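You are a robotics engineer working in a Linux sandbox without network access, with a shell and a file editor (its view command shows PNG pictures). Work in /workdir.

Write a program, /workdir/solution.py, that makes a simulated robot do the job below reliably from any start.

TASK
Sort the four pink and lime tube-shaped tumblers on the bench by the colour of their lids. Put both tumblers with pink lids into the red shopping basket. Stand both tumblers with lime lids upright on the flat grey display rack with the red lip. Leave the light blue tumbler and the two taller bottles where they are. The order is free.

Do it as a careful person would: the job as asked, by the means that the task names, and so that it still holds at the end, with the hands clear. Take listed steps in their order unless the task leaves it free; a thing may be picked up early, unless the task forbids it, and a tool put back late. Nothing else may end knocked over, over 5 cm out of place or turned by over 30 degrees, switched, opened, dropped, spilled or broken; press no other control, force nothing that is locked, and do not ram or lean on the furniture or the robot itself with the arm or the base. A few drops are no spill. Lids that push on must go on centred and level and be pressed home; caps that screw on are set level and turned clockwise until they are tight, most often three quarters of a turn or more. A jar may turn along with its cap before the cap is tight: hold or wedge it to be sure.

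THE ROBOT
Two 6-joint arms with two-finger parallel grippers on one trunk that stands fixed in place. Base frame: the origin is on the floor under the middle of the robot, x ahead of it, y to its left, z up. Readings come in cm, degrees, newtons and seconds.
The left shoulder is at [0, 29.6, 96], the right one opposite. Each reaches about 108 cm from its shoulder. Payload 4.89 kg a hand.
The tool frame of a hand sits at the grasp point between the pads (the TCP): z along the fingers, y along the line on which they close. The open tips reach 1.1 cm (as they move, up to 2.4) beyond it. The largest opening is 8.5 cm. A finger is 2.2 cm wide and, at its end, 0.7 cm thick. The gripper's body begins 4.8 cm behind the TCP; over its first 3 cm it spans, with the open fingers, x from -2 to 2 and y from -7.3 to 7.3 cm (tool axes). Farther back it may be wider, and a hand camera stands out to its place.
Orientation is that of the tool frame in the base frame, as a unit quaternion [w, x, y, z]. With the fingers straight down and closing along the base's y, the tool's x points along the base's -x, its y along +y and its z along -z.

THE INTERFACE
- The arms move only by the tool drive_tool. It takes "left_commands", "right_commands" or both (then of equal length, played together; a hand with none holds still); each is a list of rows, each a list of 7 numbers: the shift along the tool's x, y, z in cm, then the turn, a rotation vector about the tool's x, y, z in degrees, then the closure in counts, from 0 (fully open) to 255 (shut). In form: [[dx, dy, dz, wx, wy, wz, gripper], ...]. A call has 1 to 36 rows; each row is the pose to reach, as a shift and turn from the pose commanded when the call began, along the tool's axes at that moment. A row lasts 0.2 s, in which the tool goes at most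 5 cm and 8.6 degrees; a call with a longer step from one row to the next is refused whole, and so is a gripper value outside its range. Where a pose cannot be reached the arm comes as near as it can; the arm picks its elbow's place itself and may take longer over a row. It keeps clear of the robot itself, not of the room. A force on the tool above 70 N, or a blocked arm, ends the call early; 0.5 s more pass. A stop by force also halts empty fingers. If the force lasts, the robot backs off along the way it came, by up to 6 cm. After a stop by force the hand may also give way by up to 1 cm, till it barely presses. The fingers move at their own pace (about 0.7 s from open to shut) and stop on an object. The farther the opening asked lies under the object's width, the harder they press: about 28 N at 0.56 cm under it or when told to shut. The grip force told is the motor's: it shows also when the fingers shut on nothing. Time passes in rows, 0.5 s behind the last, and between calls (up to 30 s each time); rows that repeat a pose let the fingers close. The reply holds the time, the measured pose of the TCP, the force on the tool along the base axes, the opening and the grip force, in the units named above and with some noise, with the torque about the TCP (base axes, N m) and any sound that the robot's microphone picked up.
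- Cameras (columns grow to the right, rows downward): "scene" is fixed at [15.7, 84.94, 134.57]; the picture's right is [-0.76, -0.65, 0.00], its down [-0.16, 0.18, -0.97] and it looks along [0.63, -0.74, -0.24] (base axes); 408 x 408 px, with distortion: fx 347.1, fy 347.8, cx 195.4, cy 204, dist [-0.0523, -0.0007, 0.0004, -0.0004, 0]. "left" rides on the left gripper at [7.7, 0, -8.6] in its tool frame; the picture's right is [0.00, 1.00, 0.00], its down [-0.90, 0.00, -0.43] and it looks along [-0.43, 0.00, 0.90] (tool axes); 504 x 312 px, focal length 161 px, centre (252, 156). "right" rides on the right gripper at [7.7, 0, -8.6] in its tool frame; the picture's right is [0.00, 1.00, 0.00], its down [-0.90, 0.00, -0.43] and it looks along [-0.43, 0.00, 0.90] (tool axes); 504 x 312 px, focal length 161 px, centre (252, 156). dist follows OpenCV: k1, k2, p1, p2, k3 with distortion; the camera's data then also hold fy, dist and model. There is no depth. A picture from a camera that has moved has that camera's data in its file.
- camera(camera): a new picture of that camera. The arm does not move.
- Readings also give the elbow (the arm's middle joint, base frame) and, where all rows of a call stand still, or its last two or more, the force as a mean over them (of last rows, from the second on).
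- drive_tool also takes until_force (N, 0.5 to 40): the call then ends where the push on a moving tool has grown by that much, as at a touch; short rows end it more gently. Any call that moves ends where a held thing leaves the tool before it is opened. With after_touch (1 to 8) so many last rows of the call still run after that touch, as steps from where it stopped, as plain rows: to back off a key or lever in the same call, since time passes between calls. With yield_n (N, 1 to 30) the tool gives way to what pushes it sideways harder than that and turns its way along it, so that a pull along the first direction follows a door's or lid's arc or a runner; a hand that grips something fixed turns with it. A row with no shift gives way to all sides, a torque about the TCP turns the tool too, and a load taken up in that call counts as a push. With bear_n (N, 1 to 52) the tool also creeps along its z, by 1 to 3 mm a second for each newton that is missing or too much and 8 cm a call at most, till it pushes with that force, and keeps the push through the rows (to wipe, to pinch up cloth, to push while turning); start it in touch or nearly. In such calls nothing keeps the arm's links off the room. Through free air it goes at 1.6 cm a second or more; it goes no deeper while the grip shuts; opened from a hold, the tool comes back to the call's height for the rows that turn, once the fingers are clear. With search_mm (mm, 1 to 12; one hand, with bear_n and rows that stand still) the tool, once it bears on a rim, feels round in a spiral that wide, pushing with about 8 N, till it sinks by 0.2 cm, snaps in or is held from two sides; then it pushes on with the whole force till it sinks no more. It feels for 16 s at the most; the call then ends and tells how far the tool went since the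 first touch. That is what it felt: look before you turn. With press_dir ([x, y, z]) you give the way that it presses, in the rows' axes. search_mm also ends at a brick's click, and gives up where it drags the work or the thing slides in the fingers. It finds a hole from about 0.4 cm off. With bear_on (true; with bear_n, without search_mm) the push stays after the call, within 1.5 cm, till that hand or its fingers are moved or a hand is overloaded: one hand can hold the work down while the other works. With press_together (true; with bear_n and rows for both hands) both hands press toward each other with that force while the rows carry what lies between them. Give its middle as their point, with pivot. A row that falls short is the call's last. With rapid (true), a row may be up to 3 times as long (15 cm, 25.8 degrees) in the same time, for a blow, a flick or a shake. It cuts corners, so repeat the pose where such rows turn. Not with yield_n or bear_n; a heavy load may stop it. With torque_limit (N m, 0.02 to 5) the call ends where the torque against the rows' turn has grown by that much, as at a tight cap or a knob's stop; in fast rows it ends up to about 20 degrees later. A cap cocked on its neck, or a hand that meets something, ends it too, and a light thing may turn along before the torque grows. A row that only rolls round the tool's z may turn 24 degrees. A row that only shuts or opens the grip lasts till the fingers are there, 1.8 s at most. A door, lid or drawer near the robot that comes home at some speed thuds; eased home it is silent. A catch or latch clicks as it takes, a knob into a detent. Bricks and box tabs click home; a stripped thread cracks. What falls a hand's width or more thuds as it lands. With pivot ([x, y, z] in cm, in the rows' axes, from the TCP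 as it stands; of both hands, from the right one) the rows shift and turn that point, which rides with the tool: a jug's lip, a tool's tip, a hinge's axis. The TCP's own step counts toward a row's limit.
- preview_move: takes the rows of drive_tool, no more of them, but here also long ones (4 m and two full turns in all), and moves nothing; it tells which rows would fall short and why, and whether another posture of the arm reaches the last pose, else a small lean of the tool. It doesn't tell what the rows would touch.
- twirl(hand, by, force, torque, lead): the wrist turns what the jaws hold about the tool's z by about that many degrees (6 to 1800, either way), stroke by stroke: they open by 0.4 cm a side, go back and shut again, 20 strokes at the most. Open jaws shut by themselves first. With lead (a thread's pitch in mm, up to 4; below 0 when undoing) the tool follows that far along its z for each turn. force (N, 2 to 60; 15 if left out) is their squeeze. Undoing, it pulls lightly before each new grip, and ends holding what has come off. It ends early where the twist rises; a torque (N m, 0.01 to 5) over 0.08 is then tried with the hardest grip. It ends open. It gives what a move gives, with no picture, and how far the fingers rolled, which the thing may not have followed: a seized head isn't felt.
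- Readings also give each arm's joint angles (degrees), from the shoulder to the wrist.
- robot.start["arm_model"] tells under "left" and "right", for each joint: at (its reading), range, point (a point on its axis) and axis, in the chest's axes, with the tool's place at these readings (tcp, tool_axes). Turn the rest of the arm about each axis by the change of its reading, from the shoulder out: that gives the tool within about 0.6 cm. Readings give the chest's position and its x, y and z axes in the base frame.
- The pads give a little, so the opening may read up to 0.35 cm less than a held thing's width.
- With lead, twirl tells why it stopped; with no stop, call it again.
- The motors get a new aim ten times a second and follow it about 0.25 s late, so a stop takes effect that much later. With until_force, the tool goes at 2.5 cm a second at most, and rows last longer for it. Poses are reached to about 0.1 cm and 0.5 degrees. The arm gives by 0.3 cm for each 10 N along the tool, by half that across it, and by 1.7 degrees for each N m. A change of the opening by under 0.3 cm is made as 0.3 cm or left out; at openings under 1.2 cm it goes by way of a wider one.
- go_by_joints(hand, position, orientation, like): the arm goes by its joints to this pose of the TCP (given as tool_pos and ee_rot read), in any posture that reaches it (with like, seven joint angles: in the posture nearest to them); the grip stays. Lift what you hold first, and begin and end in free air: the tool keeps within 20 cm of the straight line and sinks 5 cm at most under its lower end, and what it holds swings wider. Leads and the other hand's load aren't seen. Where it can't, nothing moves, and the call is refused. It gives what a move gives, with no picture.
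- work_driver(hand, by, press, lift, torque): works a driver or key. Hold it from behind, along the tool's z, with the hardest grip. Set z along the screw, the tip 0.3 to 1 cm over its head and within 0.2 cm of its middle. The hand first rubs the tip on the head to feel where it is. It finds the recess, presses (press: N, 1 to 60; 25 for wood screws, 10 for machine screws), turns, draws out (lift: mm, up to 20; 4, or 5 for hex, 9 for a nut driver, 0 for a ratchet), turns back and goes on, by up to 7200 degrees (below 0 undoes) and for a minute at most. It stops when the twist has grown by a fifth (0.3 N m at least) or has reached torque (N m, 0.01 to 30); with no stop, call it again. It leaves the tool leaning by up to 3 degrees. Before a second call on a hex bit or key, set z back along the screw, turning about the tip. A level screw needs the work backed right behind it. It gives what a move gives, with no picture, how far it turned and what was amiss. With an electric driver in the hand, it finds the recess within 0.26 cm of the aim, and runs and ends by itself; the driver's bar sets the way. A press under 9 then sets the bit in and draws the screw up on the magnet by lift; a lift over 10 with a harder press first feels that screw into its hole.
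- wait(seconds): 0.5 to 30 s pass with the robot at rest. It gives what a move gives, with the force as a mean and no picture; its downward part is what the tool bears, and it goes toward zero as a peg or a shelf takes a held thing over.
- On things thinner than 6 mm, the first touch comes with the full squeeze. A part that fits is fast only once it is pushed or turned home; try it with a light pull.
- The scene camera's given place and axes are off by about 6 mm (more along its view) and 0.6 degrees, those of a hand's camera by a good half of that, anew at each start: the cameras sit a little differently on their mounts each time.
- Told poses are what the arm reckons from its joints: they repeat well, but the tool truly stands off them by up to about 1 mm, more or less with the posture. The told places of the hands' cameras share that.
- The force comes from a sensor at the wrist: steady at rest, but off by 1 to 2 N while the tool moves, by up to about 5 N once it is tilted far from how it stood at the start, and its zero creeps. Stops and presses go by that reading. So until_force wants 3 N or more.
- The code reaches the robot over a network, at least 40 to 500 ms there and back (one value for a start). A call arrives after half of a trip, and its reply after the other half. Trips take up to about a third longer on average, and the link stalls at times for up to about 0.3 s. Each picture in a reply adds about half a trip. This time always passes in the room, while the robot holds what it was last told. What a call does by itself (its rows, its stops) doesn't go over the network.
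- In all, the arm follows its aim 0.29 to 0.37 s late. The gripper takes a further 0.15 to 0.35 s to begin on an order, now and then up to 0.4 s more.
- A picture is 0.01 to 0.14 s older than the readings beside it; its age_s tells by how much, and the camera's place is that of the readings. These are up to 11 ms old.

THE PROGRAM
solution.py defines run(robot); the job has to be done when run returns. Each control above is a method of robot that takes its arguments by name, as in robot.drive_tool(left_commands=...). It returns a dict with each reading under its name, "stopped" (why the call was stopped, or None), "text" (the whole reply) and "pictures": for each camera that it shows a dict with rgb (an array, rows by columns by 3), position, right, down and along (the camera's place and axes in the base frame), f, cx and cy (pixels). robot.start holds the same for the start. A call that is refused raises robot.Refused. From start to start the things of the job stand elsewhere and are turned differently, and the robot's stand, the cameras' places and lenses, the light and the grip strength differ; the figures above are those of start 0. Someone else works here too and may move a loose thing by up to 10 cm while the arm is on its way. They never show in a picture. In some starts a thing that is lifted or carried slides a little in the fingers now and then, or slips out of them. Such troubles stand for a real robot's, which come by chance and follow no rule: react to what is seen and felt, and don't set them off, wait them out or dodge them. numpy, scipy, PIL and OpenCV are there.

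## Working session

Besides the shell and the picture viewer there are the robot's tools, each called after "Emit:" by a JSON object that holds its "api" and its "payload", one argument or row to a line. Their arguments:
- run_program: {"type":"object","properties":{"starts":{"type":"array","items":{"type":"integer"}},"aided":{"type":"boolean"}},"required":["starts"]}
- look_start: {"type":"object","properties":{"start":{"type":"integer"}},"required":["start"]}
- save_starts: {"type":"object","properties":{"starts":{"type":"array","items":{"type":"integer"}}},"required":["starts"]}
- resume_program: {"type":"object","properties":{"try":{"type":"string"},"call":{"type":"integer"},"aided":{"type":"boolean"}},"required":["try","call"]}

Start 0 reads:
clock: 0.0
left_tool_pos: [36.75, 12.43, 130.81]
left_ee_rot: [0.0, 0.0, 1.0, 0.0]
left_force: [0.0, 0.0, 0.0]
left_ft_torque: [0.0, 0.0, 0.0]
left_grip_width: 8.51
left_grasp_force: 0.2
left_joint angles: [25.6, -6.7, 0.0, 71.3, 64.6, 90.0, 25.6]
left_elbow: [1.31, 43.48, 138.19]
right_tool_pos: [35.68, -15.25, 126.92]
right_ee_rot: [0.0, 0.0, 1.0, 0.001]
right_force: [0.0, 0.0, 0.0]
right_ft_torque: [0.0, 0.0, 0.0]
right_grip_width: 8.51
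right_grasp_force: 0.1
right_joint angles: [22.4, -12.4, 0.0, 82.1, 69.8, 89.9, 22.4]
right_elbow: [-2.69, -44.82, 137.5]
chest position: [0.01, -0.0, 96.01]
chest axes: [[1.0, 0.0, 0.0], [0.0, 1.0, 0.0], [0.0, 0.0, 1.0]]
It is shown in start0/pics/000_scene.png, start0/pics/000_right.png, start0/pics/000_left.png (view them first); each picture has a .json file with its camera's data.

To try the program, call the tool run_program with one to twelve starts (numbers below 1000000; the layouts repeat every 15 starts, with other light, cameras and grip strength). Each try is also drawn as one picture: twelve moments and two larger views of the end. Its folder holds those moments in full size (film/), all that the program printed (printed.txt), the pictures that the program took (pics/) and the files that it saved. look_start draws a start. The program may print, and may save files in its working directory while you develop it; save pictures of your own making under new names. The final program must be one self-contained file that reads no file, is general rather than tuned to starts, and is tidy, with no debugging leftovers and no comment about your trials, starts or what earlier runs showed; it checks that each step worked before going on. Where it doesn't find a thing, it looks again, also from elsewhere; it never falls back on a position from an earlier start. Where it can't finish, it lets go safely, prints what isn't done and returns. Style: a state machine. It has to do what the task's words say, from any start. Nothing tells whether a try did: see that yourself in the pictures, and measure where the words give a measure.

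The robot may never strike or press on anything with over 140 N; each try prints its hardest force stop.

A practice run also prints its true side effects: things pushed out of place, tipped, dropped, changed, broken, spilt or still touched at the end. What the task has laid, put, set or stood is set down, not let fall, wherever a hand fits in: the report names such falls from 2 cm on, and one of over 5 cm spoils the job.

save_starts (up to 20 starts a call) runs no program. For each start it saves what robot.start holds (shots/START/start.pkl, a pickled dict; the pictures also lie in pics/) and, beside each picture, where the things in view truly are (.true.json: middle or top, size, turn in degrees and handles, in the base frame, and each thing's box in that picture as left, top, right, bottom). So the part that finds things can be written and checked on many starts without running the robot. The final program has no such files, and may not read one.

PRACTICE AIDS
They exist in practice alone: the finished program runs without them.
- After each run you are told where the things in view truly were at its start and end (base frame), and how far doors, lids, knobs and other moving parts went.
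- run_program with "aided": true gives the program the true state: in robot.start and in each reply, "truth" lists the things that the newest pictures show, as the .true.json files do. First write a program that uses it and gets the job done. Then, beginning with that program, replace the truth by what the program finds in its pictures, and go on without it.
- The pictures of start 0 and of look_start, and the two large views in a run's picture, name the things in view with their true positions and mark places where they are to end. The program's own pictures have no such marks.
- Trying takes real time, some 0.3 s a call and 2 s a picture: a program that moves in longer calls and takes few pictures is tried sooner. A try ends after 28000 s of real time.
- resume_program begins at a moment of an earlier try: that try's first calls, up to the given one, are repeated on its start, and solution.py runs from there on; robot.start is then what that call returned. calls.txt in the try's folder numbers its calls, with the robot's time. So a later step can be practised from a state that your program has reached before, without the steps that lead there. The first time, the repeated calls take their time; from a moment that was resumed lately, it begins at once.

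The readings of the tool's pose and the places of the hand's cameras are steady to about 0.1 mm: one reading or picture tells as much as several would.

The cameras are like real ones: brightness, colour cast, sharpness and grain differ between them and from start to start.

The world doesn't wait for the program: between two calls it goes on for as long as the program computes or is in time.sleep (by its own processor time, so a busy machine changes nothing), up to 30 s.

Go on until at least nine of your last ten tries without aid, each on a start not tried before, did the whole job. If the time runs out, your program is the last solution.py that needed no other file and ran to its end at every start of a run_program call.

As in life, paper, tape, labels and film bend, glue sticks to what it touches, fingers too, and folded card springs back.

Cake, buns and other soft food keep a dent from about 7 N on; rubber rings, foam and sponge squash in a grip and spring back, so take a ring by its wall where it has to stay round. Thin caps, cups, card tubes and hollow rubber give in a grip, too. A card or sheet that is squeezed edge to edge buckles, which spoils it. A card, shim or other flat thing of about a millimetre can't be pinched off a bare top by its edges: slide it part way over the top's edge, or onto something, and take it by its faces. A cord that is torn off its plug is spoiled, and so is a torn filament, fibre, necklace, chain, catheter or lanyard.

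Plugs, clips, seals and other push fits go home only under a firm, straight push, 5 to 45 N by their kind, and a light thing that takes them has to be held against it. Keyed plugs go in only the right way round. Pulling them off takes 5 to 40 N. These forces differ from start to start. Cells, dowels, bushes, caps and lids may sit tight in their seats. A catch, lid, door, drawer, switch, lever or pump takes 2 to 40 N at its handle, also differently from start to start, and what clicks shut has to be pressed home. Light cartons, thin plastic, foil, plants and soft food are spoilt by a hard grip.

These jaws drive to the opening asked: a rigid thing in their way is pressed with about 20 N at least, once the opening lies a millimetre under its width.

```bash
cd /workdir; ls -laR . | head -50; cat start0/pics/*.json; nproc; python3 -c "import cv2, scipy, numpy, sys; print(cv2.__version__, scipy.__version__, numpy.__version__, sys.version)"
```

```text
.:
total 16
drwxr-xr-x  4 agent agent 4096 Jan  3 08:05 .
drwxr-xr-x 22 root  root  4096 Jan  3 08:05 ..
drwxr-xr-x  2 agent agent 4096 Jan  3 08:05 pics
drwxr-xr-x  3 agent agent 4096 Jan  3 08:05 start0

./pics:
total 8
drwxr-xr-x 2 agent agent 4096 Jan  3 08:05 .
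drwxr-xr-x 4 agent agent 4096 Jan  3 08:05 ..

./start0:
total 12
drwxr-xr-x 3 agent agent 4096 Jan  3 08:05 .
drwxr-xr-x 4 agent agent 4096 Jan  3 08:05 ..
drwxr-xr-x 2 agent agent 4096 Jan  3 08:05 pics

./start0/pics:
total 660
drwxr-xr-x 2 agent agent   4096 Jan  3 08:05 .
drwxr-xr-x 3 agent agent   4096 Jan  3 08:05 ..
-rw-r--r-- 1 agent agent    195 Jan  1  1970 000_left.json
-rw-r--r-- 1 agent agent 210546 Jan  1  1970 000_left.png
-rw-r--r-- 1 agent agent    194 Jan  1  1970 000_right.json
-rw-r--r-- 1 agent agent 227179 Jan  1  1970 000_right.png
-rw-r--r-- 1 agent agent    276 Jan  1  1970 000_scene.json
-rw-r--r-- 1 agent agent 209519 Jan  1  1970 000_scene.png
{"position": [29.07, 12.48, 139.51], "right": [-0.0004, 1.0, -0.0007], "down": [0.9034, 0.0007, 0.4288], "along": [0.4288, -0.0004, -0.9034], "f": 160.7, "cx": 252.0, "cy": 156.0, "age_s": 0.025}{"position": [28.05, -15.15, 135.59], "right": [0.0001, 1.0, 0.0021], "down": [0.9032, -0.0009, 0.4292], "along": [0.4292, 0.0018, -0.9032], "f": 160.7, "cx": 252.0, "cy": 156.0, "age_s": 0.039}{"position": [15.7, 84.94, 134.57], "right": [-0.7579, -0.6524, 0.0], "down": [-0.1571, 0.1825, -0.9706], "along": [0.6332, -0.7356, -0.2408], "f": 347.1, "cx": 195.4, "cy": 204.0, "fy": 347.8, "dist": [-0.0523, -0.0007, 0.0004, -0.0004, 0], "model": "radial", "age_s": 0.035}2
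4.12.0 1.16.1 2.3.5 3.13.15 (main, Aug  5 2026, 12:25:43) [GCC 15.3.0]
```

View /workdir/start0/pics/000_scene.png

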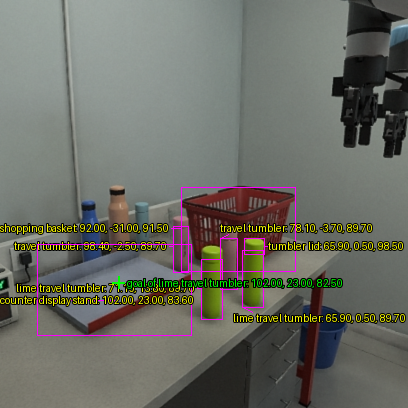

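View /workdir/start0/pics/000_left.png

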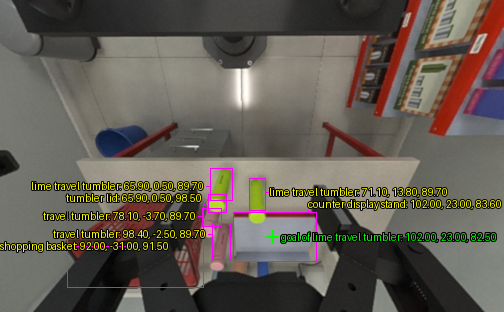

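View /workdir/start0/pics/000_right.png

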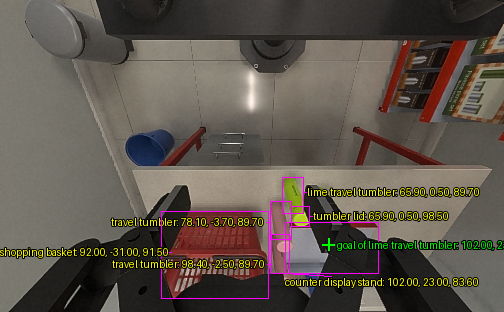

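Emit:
{"api": "save_starts", "payload": {
  "starts": [0,1,2,3,4,5,6,7,8,9,10,11,12,13,14,15,16,17,18,19]
}}

```text
shots/0: start.pkl, pics/000_scene.true.json, pics/000_right.true.json, pics/000_left.true.json
shots/1: start.pkl, pics/000_scene.true.json, pics/000_right.true.json, pics/000_left.true.json
shots/2: start.pkl, pics/000_scene.true.json, pics/000_right.true.json, pics/000_left.true.json
shots/3: start.pkl, pics/000_scene.true.json, pics/000_right.true.json, pics/000_left.true.json
shots/4: start.pkl, pics/000_scene.true.json, pics/000_right.true.json, pics/000_left.true.json
shots/5: start.pkl, pics/000_scene.true.json, pics/000_right.true.json, pics/000_left.true.json
shots/6: start.pkl, pics/000_scene.true.json, pics/000_right.true.json, pics/000_left.true.json
shots/7: start.pkl, pics/000_scene.true.json, pics/000_right.true.json, pics/000_left.true.json
shots/8: start.pkl, pics/000_scene.true.json, pics/000_right.true.json, pics/000_left.true.json
shots/9: start.pkl, pics/000_scene.true.json, pics/000_right.true.json, pics/000_left.true.json
shots/10: start.pkl, pics/000_scene.true.json, pics/000_right.true.json, pics/000_left.true.json
shots/11: start.pkl, pics/000_scene.true.json, pics/000_right.true.json, pics/000_left.true.json
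shots/12: start.pkl, pics/000_scene.true.json, pics/000_right.true.json, pics/000_left.true.json
shots/13: start.pkl, pics/000_scene.true.json, pics/000_right.true.json, pics/000_left.true.json
shots/14: start.pkl, pics/000_scene.true.json, pics/000_right.true.json, pics/000_left.true.json
shots/15: start.pkl, pics/000_scene.true.json, pics/000_right.true.json, pics/000_left.true.json
shots/16: start.pkl, pics/000_scene.true.json, pics/000_right.true.json, pics/000_left.true.json
shots/17: start.pkl, pics/000_scene.true.json, pics/000_right.true.json, pics/000_left.true.json
shots/18: start.pkl, pics/000_scene.true.json, pics/000_right.true.json, pics/000_left.true.json
shots/19: start.pkl, pics/000_scene.true.json, pics/000_right.true.json, pics/000_left.true.json
```

```bash
cd /workdir; ls shots/0/pics; cat shots/0/pics/000_scene.true.json; echo; python3 -c "
import pickle
d=pickle.load(open('shots/0/start.pkl','rb'))
for k,v in d.items():
    if k=='pictures':
        for c,p in v.items(): print(c,{a:(b if a!='rgb' else b.shape) for a,b in p.items()})
    else: print(k,v)
"
```

```text
000_left.json
000_left.png
000_left.true.json
000_right.json
000_right.png
000_right.true.json
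000_scene.json
000_scene.png
000_scene.true.json
{"time_s": 0.0, "things": [{"name": "travel tumbler", "centre": [78.1, -3.7, 89.7], "size": [5.6, 5.6, 19.4], "yaw": 134.0, "tilt": 0, "foot_top_z": [80.0, 99.4], "box": [220, 238, 237, 289]}, {"name": "shopping basket", "centre": [92.0, -31.0, 91.5], "size": [43.0, 30.0, 23.0], "yaw": 90.0, "tilt": 0, "foot_top_z": [80.0, 103.0], "box": [181, 187, 295, 271]}, {"name": "travel tumbler", "centre": [98.4, -2.5, 89.7], "size": [5.6, 5.6, 19.4], "yaw": -98.0, "tilt": 0, "foot_top_z": [80.0, 99.4], "box": [173, 226, 188, 272]}, {"name": "lime travel tumbler", "centre": [71.1, 13.8, 89.7], "size": [5.6, 5.6, 19.4], "yaw": -5.0, "tilt": 0, "foot_top_z": [80.0, 99.4], "box": [201, 259, 222, 319]}, {"name": "counter display stand", "centre": [102.0, 23.0, 83.6], "size": [40.0, 27.6, 7.2], "yaw": -90.0, "tilt": 0, "foot_top_z": [80.0, 87.2], "box": [37, 244, 191, 335]}, {"name": "lime travel tumbler", "centre": [65.9, 0.5, 89.7], "size": [5.6, 5.6, 19.4], "yaw": -80.0, "tilt": 0, "foot_top_z": [80.0, 99.4], "box": [242, 250, 263, 307]}, {"name": "tumbler lid", "centre": [65.9, 0.5, 98.5], "size": [5.6, 5.6, 2.9], "yaw": -80.0, "tilt": 0, "foot_top_z": [97.1, 100.0], "box": [244, 238, 264, 254]}]}
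stopped None
text clock: 0.0
left_tool_pos: [36.75, 12.43, 130.81]
left_ee_rot: [0.0, 0.0, 1.0, 0.0]
left_force: [0.0, 0.0, 0.0]
left_ft_torque: [0.0, 0.0, 0.0]
left_grip_width: 8.51
left_grasp_force: 0.2
left_joint angles: [25.6, -6.7, 0.0, 71.3, 64.6, 90.0, 25.6]
left_elbow: [1.31, 43.48, 138.19]
right_tool_pos: [35.68, -15.25, 126.92]
right_ee_rot: [0.0, 0.0, 1.0, 0.001]
right_force: [0.0, 0.0, 0.0]
right_ft_torque: [0.0, 0.0, 0.0]
right_grip_width: 8.51
right_grasp_force: 0.1
right_joint angles: [22.4, -12.4, 0.0, 82.1, 69.8, 89.9, 22.4]
right_elbow: [-2.69, -44.82, 137.5]
chest position: [0.01, -0.0, 96.01]
chest axes: [[1.0, 0.0, 0.0], [0.0, 1.0, 0.0], [0.0, 0.0, 1.0]]
clock 0.0
left_tool_pos [36.75, 12.43, 130.81]
left_ee_rot [0.0, 0.0, 1.0, 0.0]
left_force [0.0, 0.0, 0.0]
left_ft_torque [0.0, 0.0, 0.0]
left_grip_width 8.51
left_grasp_force 0.2
left_joint angles [25.6, -6.7, 0.0, 71.3, 64.6, 90.0, 25.6]
left_elbow [1.31, 43.48, 138.19]
right_tool_pos [35.68, -15.25, 126.92]
right_ee_rot [0.0, 0.0, 1.0, 0.001]
right_force [0.0, 0.0, 0.0]
right_ft_torque [0.0, 0.0, 0.0]
right_grip_width 8.51
right_grasp_force 0.1
right_joint angles [22.4, -12.4, 0.0, 82.1, 69.8, 89.9, 22.4]
right_elbow [-2.69, -44.82, 137.5]
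chest position [0.01, -0.0, 96.01]
chest axes [[1.0, 0.0, 0.0], [0.0, 1.0, 0.0], [0.0, 0.0, 1.0]]
scene {'position': array([ 15.7 ,  84.94, 134.57]), 'right': array([-0.7579, -0.6524,  0.    ]), 'down': array([-0.1571,  0.1825, -0.9706]), 'along': array([ 0.6332, -0.7356, -0.2408]), 'f': 347.1, 'cx': 195.4, 'cy': 204.0, 'fy': 347.8, 'dist': array([-0.0523, -0.0007,  0.0004, -0.0004,  0.    ]), 'model': 'radial', 'age_s': 0.035, 'rgb': (408, 408, 3)}
right {'position': array([ 28.05, -15.15, 135.59]), 'right': array([1.0e-04, 1.0e+00, 2.1e-03]), 'down': array([ 9.032e-01, -9.000e-04,  4.292e-01]), 'along': array([ 0.4292,  0.0018, -0.9032]), 'f': 160.7, 'cx': 252.0, 'cy': 156.0, 'age_s': 0.039, 'rgb': (312, 504, 3)}
left {'position': array([ 29.07,  12.48, 139.51]), 'right': array([-4.e-04,  1.e+00, -7.e-04]), 'down': array([9.034e-01, 7.000e-04, 4.288e-01]), 'along': array([ 4.288e-01, -4.000e-04, -9.034e-01]), 'f': 160.7, 'cx': 252.0, 'cy': 156.0, 'age_s': 0.025, 'rgb': (312, 504, 3)}
arm_model {'left': {'at': [25.58, -6.65, 0.0, 71.3, 64.64, 90.0, 25.56], 'range': [[-170.0, 170.0], [-95.0, 112.0], [0.0, 0.0], [2.0, 164.0], [-66.0, 273.0], [-170.0, 170.0], [-175.0, 175.0]], 'point': [[6.0, 42.0, 0.0], [0.04, 29.55, 0.0], [0.04, 29.55, 0.0], [1.26, 43.49, 42.21], [33.21, 28.2, 59.0], [27.73, 16.75, 59.0], [36.74, 12.43, 49.0]], 'axis': [[0.0, 0.0, -1.0], [0.4317, 0.902, 0.0], [0.0, 0.0, 0.0], [0.4317, 0.902, 0.0], [-0.4317, -0.902, 0.0], [0.902, -0.4317, -0.0001], [0.0001, -0.0001, 1.0]], 'slides': [False, False, False, False, False, False, False], 'tcp': [36.74, 12.43, 34.79], 'tool_axes': [[-1.0, 0.0004, 0.0001], [0.0004, 1.0, 0.0001], [-0.0001, 0.0001, -1.0]]}, 'right': {'at': [22.36, -12.45, 0.0, 82.14, 69.76, 89.87, 22.39], 'range': [[-170.0, 170.0], [-95.0, 112.0],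 [0.0, 0.0], [2.0, 164.0], [-66.0, 273.0], [-170.0, 170.0], [-175.0, 175.0]], 'point': [[6.0, -42.0, 0.0], [0.75, -29.24, 0.0], [0.75, -29.24, 0.0], [-2.74, -44.84, 41.5], [31.26, -30.85, 55.11], [26.43, -19.11, 55.11], [35.68, -15.28, 45.12]], 'axis': [[0.0, 0.0, 1.0], [-0.3804, 0.9248, 0.0], [0.0, 0.0, 0.0], [-0.3804, 0.9248, 0.0], [0.3804, -0.9248, 0.0], [-0.9248, -0.3804, -0.0012], [0.0002, 0.0026, -1.0]], 'slides': [False, False, False, False, False, False, False], 'tcp': [35.68, -15.24, 30.92], 'tool_axes': [[-1.0, 0.0005, -0.0002], [0.0005, 1.0, 0.0026], [0.0002, 0.0026, -1.0]]}}
```

```bash
cd /workdir; mkdir -p v; python3 -c "
from PIL import Image
for a,(s0) in enumerate([0,8]):
    W=Image.new('RGB',(408*4,816))
    for i in range(8):
        W.paste(Image.open(f'shots/{s0+i}/pics/000_scene.png'),((i%4)*408,(i//4)*408))
    W.save(f'v/m{a}.png')
"
```

```text
(no output)
```

View /workdir/v/m0.png

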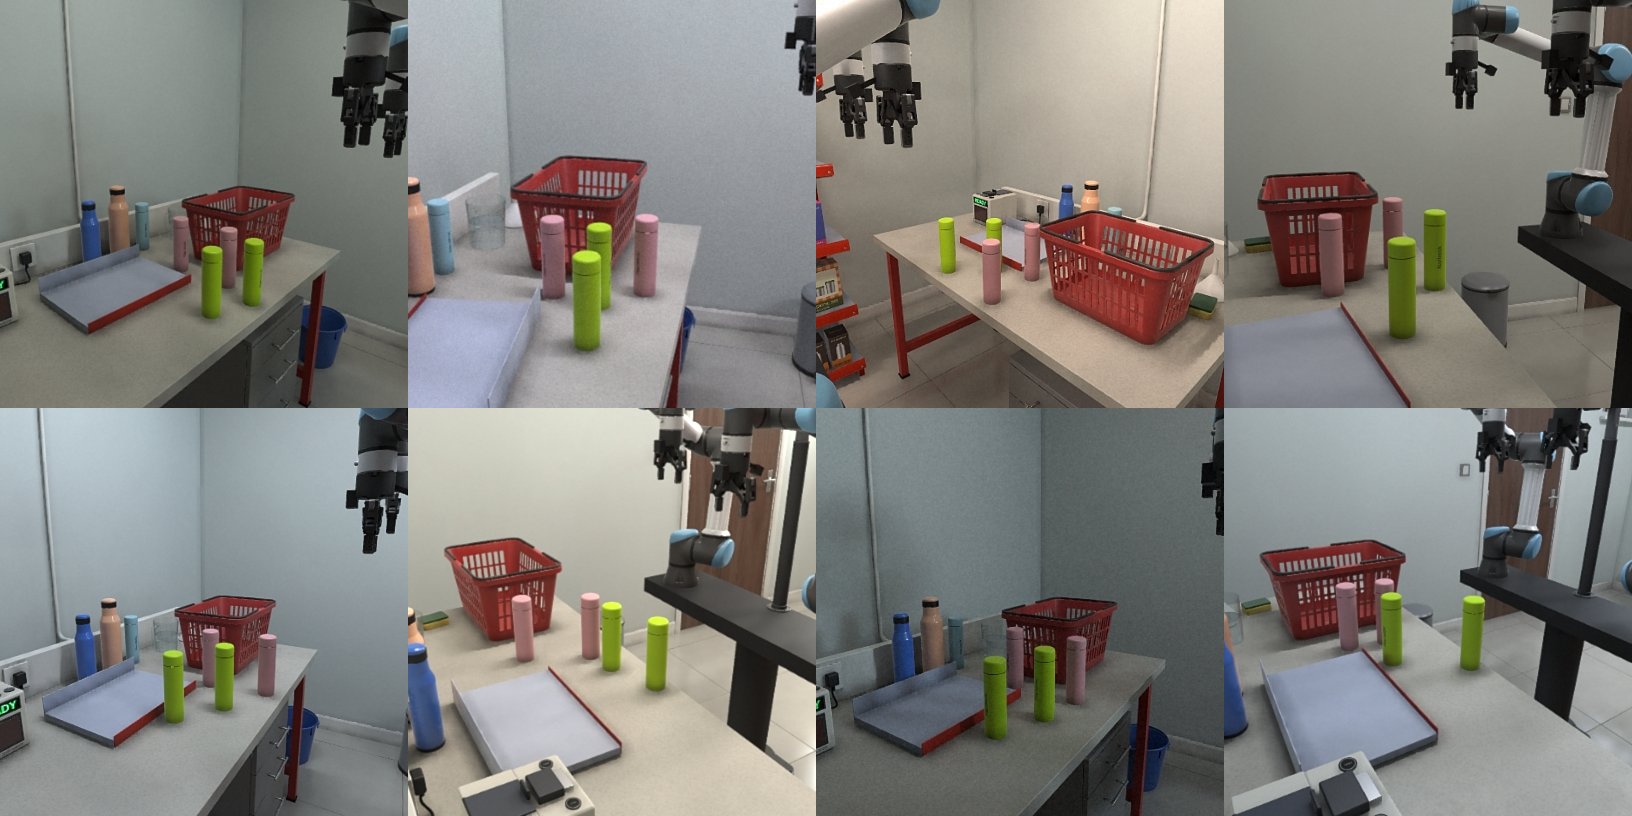

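View /workdir/v/m1.png

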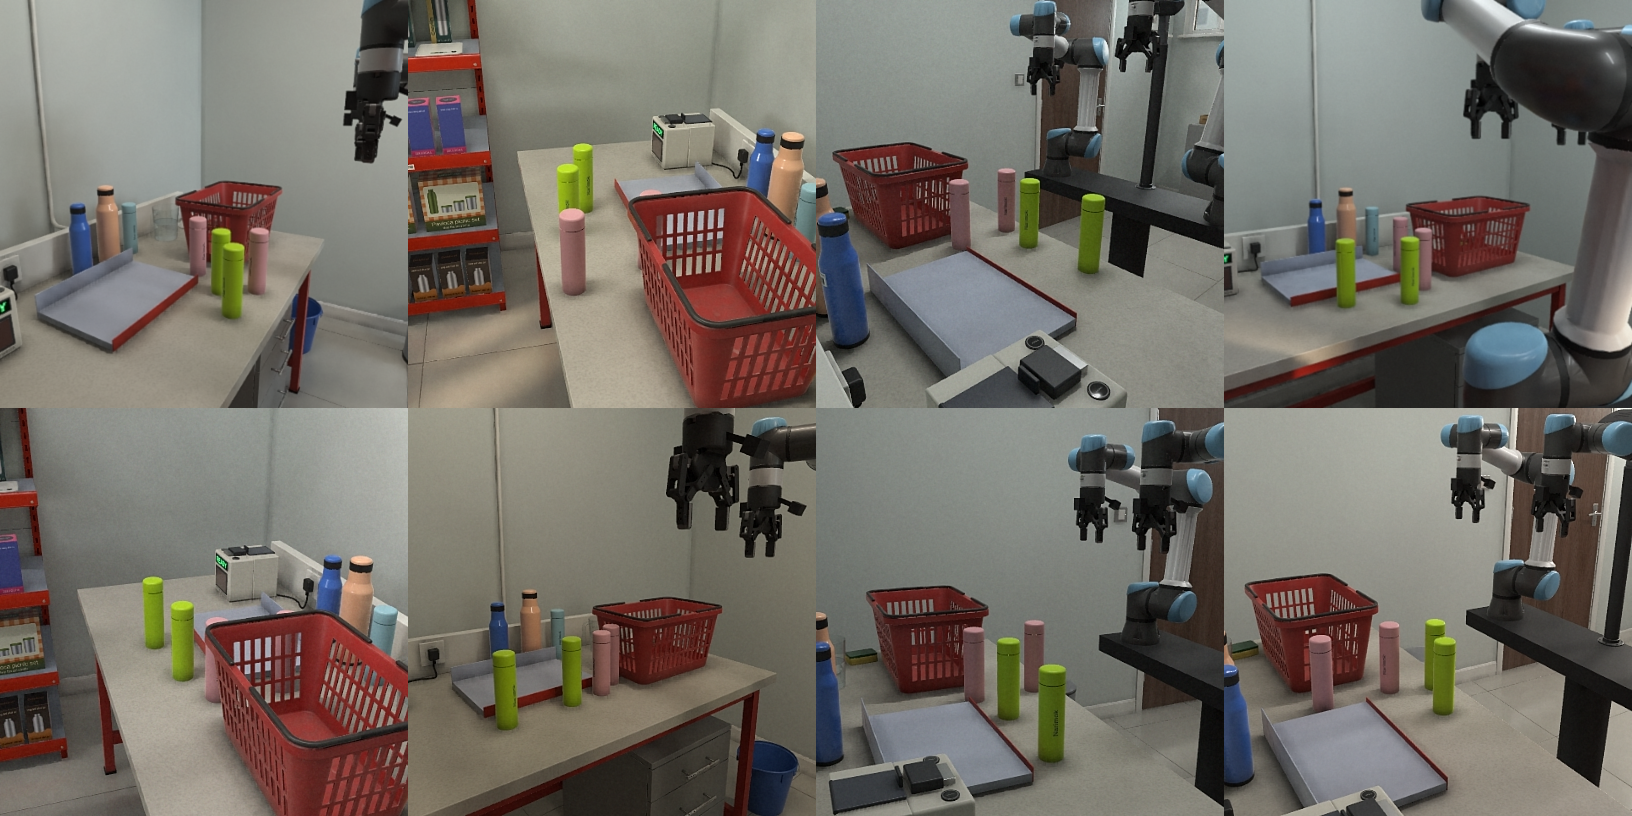

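```bash
cd /workdir; python3 -c "
import json,pickle
for s in range(20):
    th={}
    for c in ['scene','left','right']:
        for t in json.load(open(f'shots/{s}/pics/000_{c}.true.json'))['things']:
            th[(t['name'],tuple(t['centre']))]=t
    d=pickle.load(open(f'shots/{s}/start.pkl','rb'))
    print('---',s,d['left_tool_pos'],d['right_tool_pos'],d['left_ee_rot'],d['right_ee_rot'],d['chest position'],d['pictures']['scene']['position'],d['pictures']['left']['f'],d['pictures']['right']['f'])
    print('; '.join(f\"{k[0][:8]} {t['centre']} y{t['yaw']:.0f}\"+(f\" {t['size']}\" if s in (0,1,2,7) else '') for k,t in sorted(th.items())))
"
```

```text
--- 0 [36.75, 12.43, 130.81] [35.68, -15.25, 126.92] [0.0, 0.0, 1.0, 0.0] [0.0, 0.0, 1.0, 0.001] [0.01, -0.0, 96.01] [ 15.7   84.94 134.57] 160.7 160.7
counter  [102.0, 23.0, 83.6] y-90 [40.0, 27.6, 7.2]; lime tra [65.9, 0.5, 89.7] y-80 [5.6, 5.6, 19.4]; lime tra [71.1, 13.8, 89.7] y-5 [5.6, 5.6, 19.4]; shopping [92.0, -31.0, 91.5] y90 [43.0, 30.0, 23.0]; travel t [78.1, -3.7, 89.7] y134 [5.6, 5.6, 19.4]; travel t [98.4, -2.5, 89.7] y-98 [5.6, 5.6, 19.4]; tumbler  [65.9, 0.5, 98.5] y-80 [5.6, 5.6, 2.9]
--- 1 [34.71, 17.52, 132.18] [36.67, -12.69, 130.35] [0.0, -0.001, 1.0, 0.0] [0.0, 0.0, 1.0, 0.0] [0.0, 0.01, 96.01] [ 50.86 111.71 140.36] 160.7 160.7
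counter  [101.8, 33.7, 83.6] y100 [40.0, 27.6, 7.2]; lime tra [77.5, 21.8, 89.7] y-11 [5.6, 5.6, 19.4]; lime tra [79.4, 5.2, 89.7] y-86 [5.6, 5.6, 19.4]; shopping [92.0, -26.0, 91.5] y90 [43.0, 30.0, 23.0]; travel t [70.1, -3.8, 89.7] y161 [5.6, 5.6, 19.4]; travel t [91.5, 2.9, 89.7] y162 [5.6, 5.6, 19.4]
--- 2 [36.26, 13.84, 132.21] [35.62, -15.4, 132.31] [0.0, 0.0, 1.0, 0.0] [0.0, 0.0, 1.0, 0.002] [-0.0, -0.0, 95.99] [  3.74 -88.75 139.19] 160.7 160.7
counter  [99.8, 20.9, 83.6] y-89 [40.0, 27.6, 7.2]; lime tra [67.0, 19.7, 89.7] y48 [5.6, 5.6, 19.4]; lime tra [79.5, 7.9, 89.7] y84 [5.6, 5.6, 19.4]; shopping [92.0, -36.0, 91.5] y90 [43.0, 30.0, 23.0]; travel t [65.8, -8.1, 89.7] y72 [5.6, 5.6, 19.4]; travel t [86.1, -5.1, 89.7] y-89 [5.6, 5.6, 19.4]
--- 3 [43.44, 18.87, 124.75] [48.82, -27.6, 125.44] [-0.001, 0.0, 1.0, -0.001] [0.0, -0.001, 1.0, 0.0] [0.01, -0.01, 96.01] [ 98.42 108.14 127.83] 160.7 160.7
counter  [99.8, 28.5, 83.6] y-81; lime tra [64.5, -4.2, 89.7] y-161; lime tra [78.0, 18.1, 89.7] y-77; shopping [92.0, -31.0, 91.5] y90; travel t [71.5, -22.2, 89.7] y24; travel t [90.0, -7.0, 89.7] y0; tumbler  [64.5, -4.2, 98.5] y-161; tumbler  [71.5, -22.2, 98.5] y24; tumbler  [78.0, 18.1, 98.5] y-77
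--- 4 [37.28, 10.7, 128.5] [33.92, -18.75, 133.06] [0.0, 0.0, 1.0, 0.0] [-0.001, 0.001, 1.0, 0.0] [0.0, 0.0, 96.0] [ 33.57  91.6  129.88] 160.7 160.7
counter  [102.0, 18.0, 83.6] y-90; lime tra [74.1, 5.3, 89.7] y-52; lime tra [83.4, 18.6, 89.7] y-15; shopping [92.0, -36.0, 91.5] y90; travel t [66.0, -10.1, 89.7] y70; travel t [85.6, -7.7, 89.7] y138
--- 5 [42.09, 21.86, 126.3] [36.51, -13.2, 129.9] [0.0, 0.0, 1.0, 0.0] [0.0, 0.0, 1.0, 0.0] [-0.01, 0.0, 96.01] [136.01 119.77 153.01] 160.7 160.7
counter  [102.0, 23.0, 83.6] y-90; lime tra [65.0, 22.9, 89.7] y35; lime tra [70.3, 7.8, 89.7] y-128; shopping [85.4, -43.0, 91.5] y-89; travel t [72.1, -1.6, 89.7] y-27; travel t [90.3, -10.2, 89.7] y-95; tumbler  [65.0, 22.9, 98.5] y35; tumbler  [70.3, 7.8, 98.5] y-128
--- 6 [34.19, 18.4, 130.03] [37.96, -8.08, 130.31] [0.0, 0.0, 1.0, 0.0] [0.001, 0.001, 1.0, 0.0] [-0.01, 0.0, 96.0] [ 26.98  98.89 128.09] 160.7 160.7
counter  [102.0, 28.0, 83.6] y-90; lime tra [75.4, 15.7, 89.7] y170; lime tra [80.9, 30.3, 89.7] y178; shopping [92.0, -26.0, 91.5] y90; travel t [73.1, 1.1, 89.7] y-13; travel t [95.4, 0.9, 89.7] y169
--- 7 [35.42, 15.88, 132.2] [36.45, -13.12, 129.83] [0.0, 0.0, 1.0, 0.0] [0.0, 0.0, 1.0, 0.0] [0.01, -0.01, 95.99] [127.38  94.11 135.13] 160.7 160.7
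counter  [107.0, 23.0, 83.6] y-90 [40.0, 27.6, 7.2]; lime tra [69.3, 22.3, 89.7] y-112 [5.6, 5.6, 19.4]; lime tra [86.8, 9.5, 89.7] y117 [5.6, 5.6, 19.4]; shopping [90.5, -27.1, 91.5] y-180 [43.0, 30.0, 23.0]; travel t [83.2, -2.5, 89.7] y-25 [5.6, 5.6, 19.4]; travel t [94.3, -4.8, 89.7] y8 [5.6, 5.6, 19.4]
--- 8 [41.51, 22.97, 125.75] [45.86, -12.16, 122.09] [-0.002, -0.002, 1.0, -0.001] [0.0, 0.001, 1.0, 0.0] [-0.01, -0.02, 96.0] [ 38.2   98.62 133.79] 160.7 160.7
counter  [102.0, 28.0, 83.6] y-90; lime tra [71.4, 19.2, 89.7] y161; lime tra [79.7, 9.5, 89.7] y-51; shopping [92.0, -26.0, 91.5] y90; travel t [70.0, 3.5, 89.7] y162; travel t [92.0, 1.7, 89.7] y-96; tumbler  [70.0, 3.5, 98.5] y162; tumbler  [71.4, 19.2, 98.5] y161
--- 9 [35.59, 15.48, 132.59] [37.05, -11.52, 125.5] [0.0, 0.0, 1.0, 0.0] [0.001, 0.0, 1.0, 0.001] [-0.02, 0.0, 96.0] [  56.   -105.26  154.46] 160.7 160.7
counter  [107.0, 23.0, 83.6] y-90; lime tra [74.4, 17.4, 89.7] y-7; lime tra [80.9, 30.8, 89.7] y30; shopping [97.0, -31.0, 91.5] y90; travel t [71.2, -7.3, 89.7] y142; travel t [90.9, -2.2, 89.7] y-16; tumbler  [71.2, -7.3, 98.5] y142
--- 10 [34.79, 17.16, 130.55] [45.52, -13.41, 122.14] [0.0, 0.0, 1.0, 0.0] [0.001, 0.0, 1.0, 0.0] [-0.01, 0.0, 95.99] [144.41  89.04 128.56] 160.7 160.7
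counter  [107.0, 28.0, 83.6] y-90; lime tra [72.4, 33.7, 89.7] y-97; lime tra [74.6, 12.7, 89.7] y131; shopping [97.0, -26.0, 91.5] y90; travel t [72.3, -0.7, 89.7] y147; travel t [90.8, 1.1, 89.7] y14; tumbler  [72.3, -0.7, 98.5] y147
--- 11 [35.36, 15.95, 131.26] [35.84, -14.73, 129.58] [0.0, 0.0, 1.0, 0.0] [-0.001, 0.0, 1.0, 0.002] [0.01, -0.03, 96.0] [-34.62  88.27 131.49] 160.7 160.7
counter  [102.0, 23.0, 83.6] y-90; lime tra [71.8, 11.7, 89.7] y-93; lime tra [80.7, 28.6, 89.7] y99; shopping [92.0, -31.0, 91.5] y90; travel t [79.2, 0.9, 89.7] y81; travel t [99.9, -4.2, 89.7] y-159
--- 12 [33.44, 19.64, 133.61] [35.88, -14.81, 127.72] [0.0, 0.0, 1.0, 0.0] [0.0, 0.0, 1.0, 0.002] [-0.0, 0.0, 95.99] [ 46.   -99.83 149.57] 160.7 160.7
counter  [102.0, 28.0, 83.6] y-90; lime tra [76.5, 34.6, 89.7] y177; lime tra [79.2, 15.3, 89.7] y-92; shopping [92.0, -26.0, 91.5] y90; travel t [84.1, 3.4, 89.7] y-2; travel t [101.0, 2.3, 89.7] y63
--- 13 [33.55, 19.44, 130.43] [44.41, -16.52, 125.02] [0.0, 0.0, 1.0, 0.0] [0.0, 0.0, 1.0, 0.0] [-0.01, -0.0, 95.99] [ -3.21  67.52 127.84] 160.7 160.7
counter  [104.1, 17.5, 83.6] y-88; lime tra [82.5, 33.4, 89.7] y-53; lime tra [84.0, 12.3, 89.7] y-28; shopping [92.0, -31.0, 91.5] y90; travel t [85.0, 0.7, 89.7] y-171; travel t [90.0, -7.0, 89.7] y0
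--- 14 [45.25, 14.21, 122.08] [43.97, -17.63, 122.07] [0.0, 0.0, 1.0, 0.0] [0.0, 0.0, 1.0, 0.0] [0.01, 0.01, 96.01] [127.75 123.31 134.63] 160.7 160.7
counter  [102.0, 18.0, 83.6] y-90; lime tra [80.4, 29.7, 89.7] y-177; lime tra [80.7, 6.3, 89.7] y74; shopping [92.0, -36.0, 91.5] y90; travel t [66.8, -8.7, 89.7] y29; travel t [85.1, -7.5, 89.7] y22; tumbler  [66.8, -8.7, 98.5] y29; tumbler  [80.4, 29.7, 98.5] y-177; tumbler  [80.7, 6.3, 98.5] y74
--- 15 [36.72, 12.43, 125.15] [44.26, -17.1, 125.3] [0.0, 0.0, 1.0, 0.0] [0.0, 0.0, 1.0, 0.0] [-0.0, 0.0, 95.99] [139.27 120.16 149.5 ] 160.7 160.7
counter  [102.0, 23.0, 83.6] y-90; lime tra [65.9, 0.5, 89.7] y-80; lime tra [71.1, 13.8, 89.7] y-5; shopping [92.0, -31.0, 91.5] y90; travel t [78.1, -3.7, 89.7] y134; travel t [98.4, -2.5, 89.7] y-98; tumbler  [65.9, 0.5, 98.5] y-80; tumbler  [71.1, 13.8, 98.5] y-5; tumbler  [78.1, -3.7, 98.5] y134
--- 16 [34.59, 17.73, 131.75] [35.81, -14.91, 130.42] [0.001, 0.0, 1.0, 0.0] [0.0, 0.0, 1.0, 0.002] [0.0, 0.01, 95.98] [  3.8   90.3  130.95] 160.7 160.7
counter  [101.8, 33.7, 83.6] y100; lime tra [77.5, 21.8, 89.7] y-11; lime tra [79.4, 5.2, 89.7] y-86; shopping [92.0, -26.0, 91.5] y90; travel t [70.1, -3.8, 89.7] y161; travel t [91.5, 2.9, 89.7] y162
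--- 17 [45.19, 14.45, 122.1] [35.6, -15.42, 130.28] [0.0, 0.0, 1.0, 0.0] [0.0, 0.0, 1.0, 0.001] [-0.02, -0.01, 96.0] [  18.97 -102.29  130.51] 160.7 160.7
counter  [99.8, 20.9, 83.6] y-89; lime tra [67.0, 19.7, 89.7] y48; lime tra [79.5, 7.9, 89.7] y84; shopping [92.0, -36.0, 91.5] y90; travel t [65.8, -8.1, 89.7] y72; travel t [86.1, -5.1, 89.7] y-89; tumbler  [65.8, -8.1, 98.5] y72; tumbler  [67.0, 19.7, 98.5] y48; tumbler  [79.5, 7.9, 98.5] y84
--- 18 [36.06, 14.31, 130.21] [35.55, -15.5, 129.96] [0.0, 0.001, 1.0, 0.0] [0.0, 0.0, 1.0, 0.002] [0.01, -0.01, 96.0] [ 76.62 107.95 142.07] 160.7 160.7
counter  [99.8, 28.5, 83.6] y-81; lime tra [64.5, -4.2, 89.7] y-161; lime tra [78.0, 18.1, 89.7] y-77; shopping [92.0, -31.0, 91.5] y90; travel t [71.5, -22.2, 89.7] y24; travel t [90.0, -7.0, 89.7] y0; tumbler  [64.5, -4.2, 98.5] y-161
--- 19 [34.91, 16.92, 133.13] [34.87, -17.03, 129.7] [-0.001, 0.0, 1.0, 0.0] [0.0, 0.0, 1.0, 0.001] [0.01, -0.01, 95.99] [ 96.57  96.36 134.48] 160.7 160.7
counter  [102.0, 18.0, 83.6] y-90; lime tra [74.1, 5.3, 89.7] y-52; lime tra [83.4, 18.6, 89.7] y-15; shopping [92.0, -36.0, 91.5] y90; travel t [66.0, -10.1, 89.7] y70; travel t [85.6, -7.7, 89.7] y138; tumbler  [66.0, -10.1, 98.5] y70
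```

Emit:
{"api": "look_start", "payload": {
  "start": 1
}}

```text
clock: 0.0
left_tool_pos: [34.71, 17.52, 132.18]
left_ee_rot: [0.0, -0.001, 1.0, 0.0]
left_force: [0.0, 0.0, 0.0]
left_ft_torque: [0.0, 0.0, 0.0]
left_grip_width: 8.51
left_grasp_force: 0.0
left_joint angles: [19.6, -12.3, 0.0, 73.6, 61.2, 90.0, 19.7]
left_elbow: [-2.81, 44.42, 137.51]
right_tool_pos: [36.67, -12.69, 130.35]
right_ee_rot: [0.0, 0.0, 1.0, 0.0]
right_force: [0.0, 0.0, 0.0]
right_ft_torque: [0.0, 0.0, 0.0]
right_grip_width: 8.51
right_grasp_force: 0.1
right_joint angles: [25.3, -7.2, 0.0, 72.5, 65.3, 90.0, 25.3]
right_elbow: [0.89, -43.73, 138.2]
chest position: [0.0, 0.01, 96.01]
chest axes: [[1.0, 0.0, 0.0], [0.0, 1.0, 0.0], [0.0, 0.0, 1.0]]
pictures: runs/002_start1/pics/000_scene.png, runs/002_start1/pics/000_right.png, runs/002_start1/pics/000_left.png
```

```bash
cd /workdir; python3 -c "
from PIL import Image
W=Image.new('RGB',(1632,816))
W.paste(Image.open('runs/002_start1/pics/000_scene.png').resize((816,816),Image.LANCZOS),(0,0))
W.paste(Image.open('shots/16/pics/000_scene.png').crop((0,100,308,408)).resize((816,816),Image.LANCZOS),(816,0))
W.save('v/a.png')
W=Image.new('RGB',(1632,816))
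W.paste(Image.open('shots/14/pics/000_scene.png').crop((30,160,270,400)).resize((816,816),Image.LANCZOS),(0,0))
W.paste(Image.open('shots/9/pics/000_scene.png').crop((128,128,408,408)).resize((816,816),Image.LANCZOS),(816,0))
W.save('v/b.png')
"
```

```text
(no output)
```

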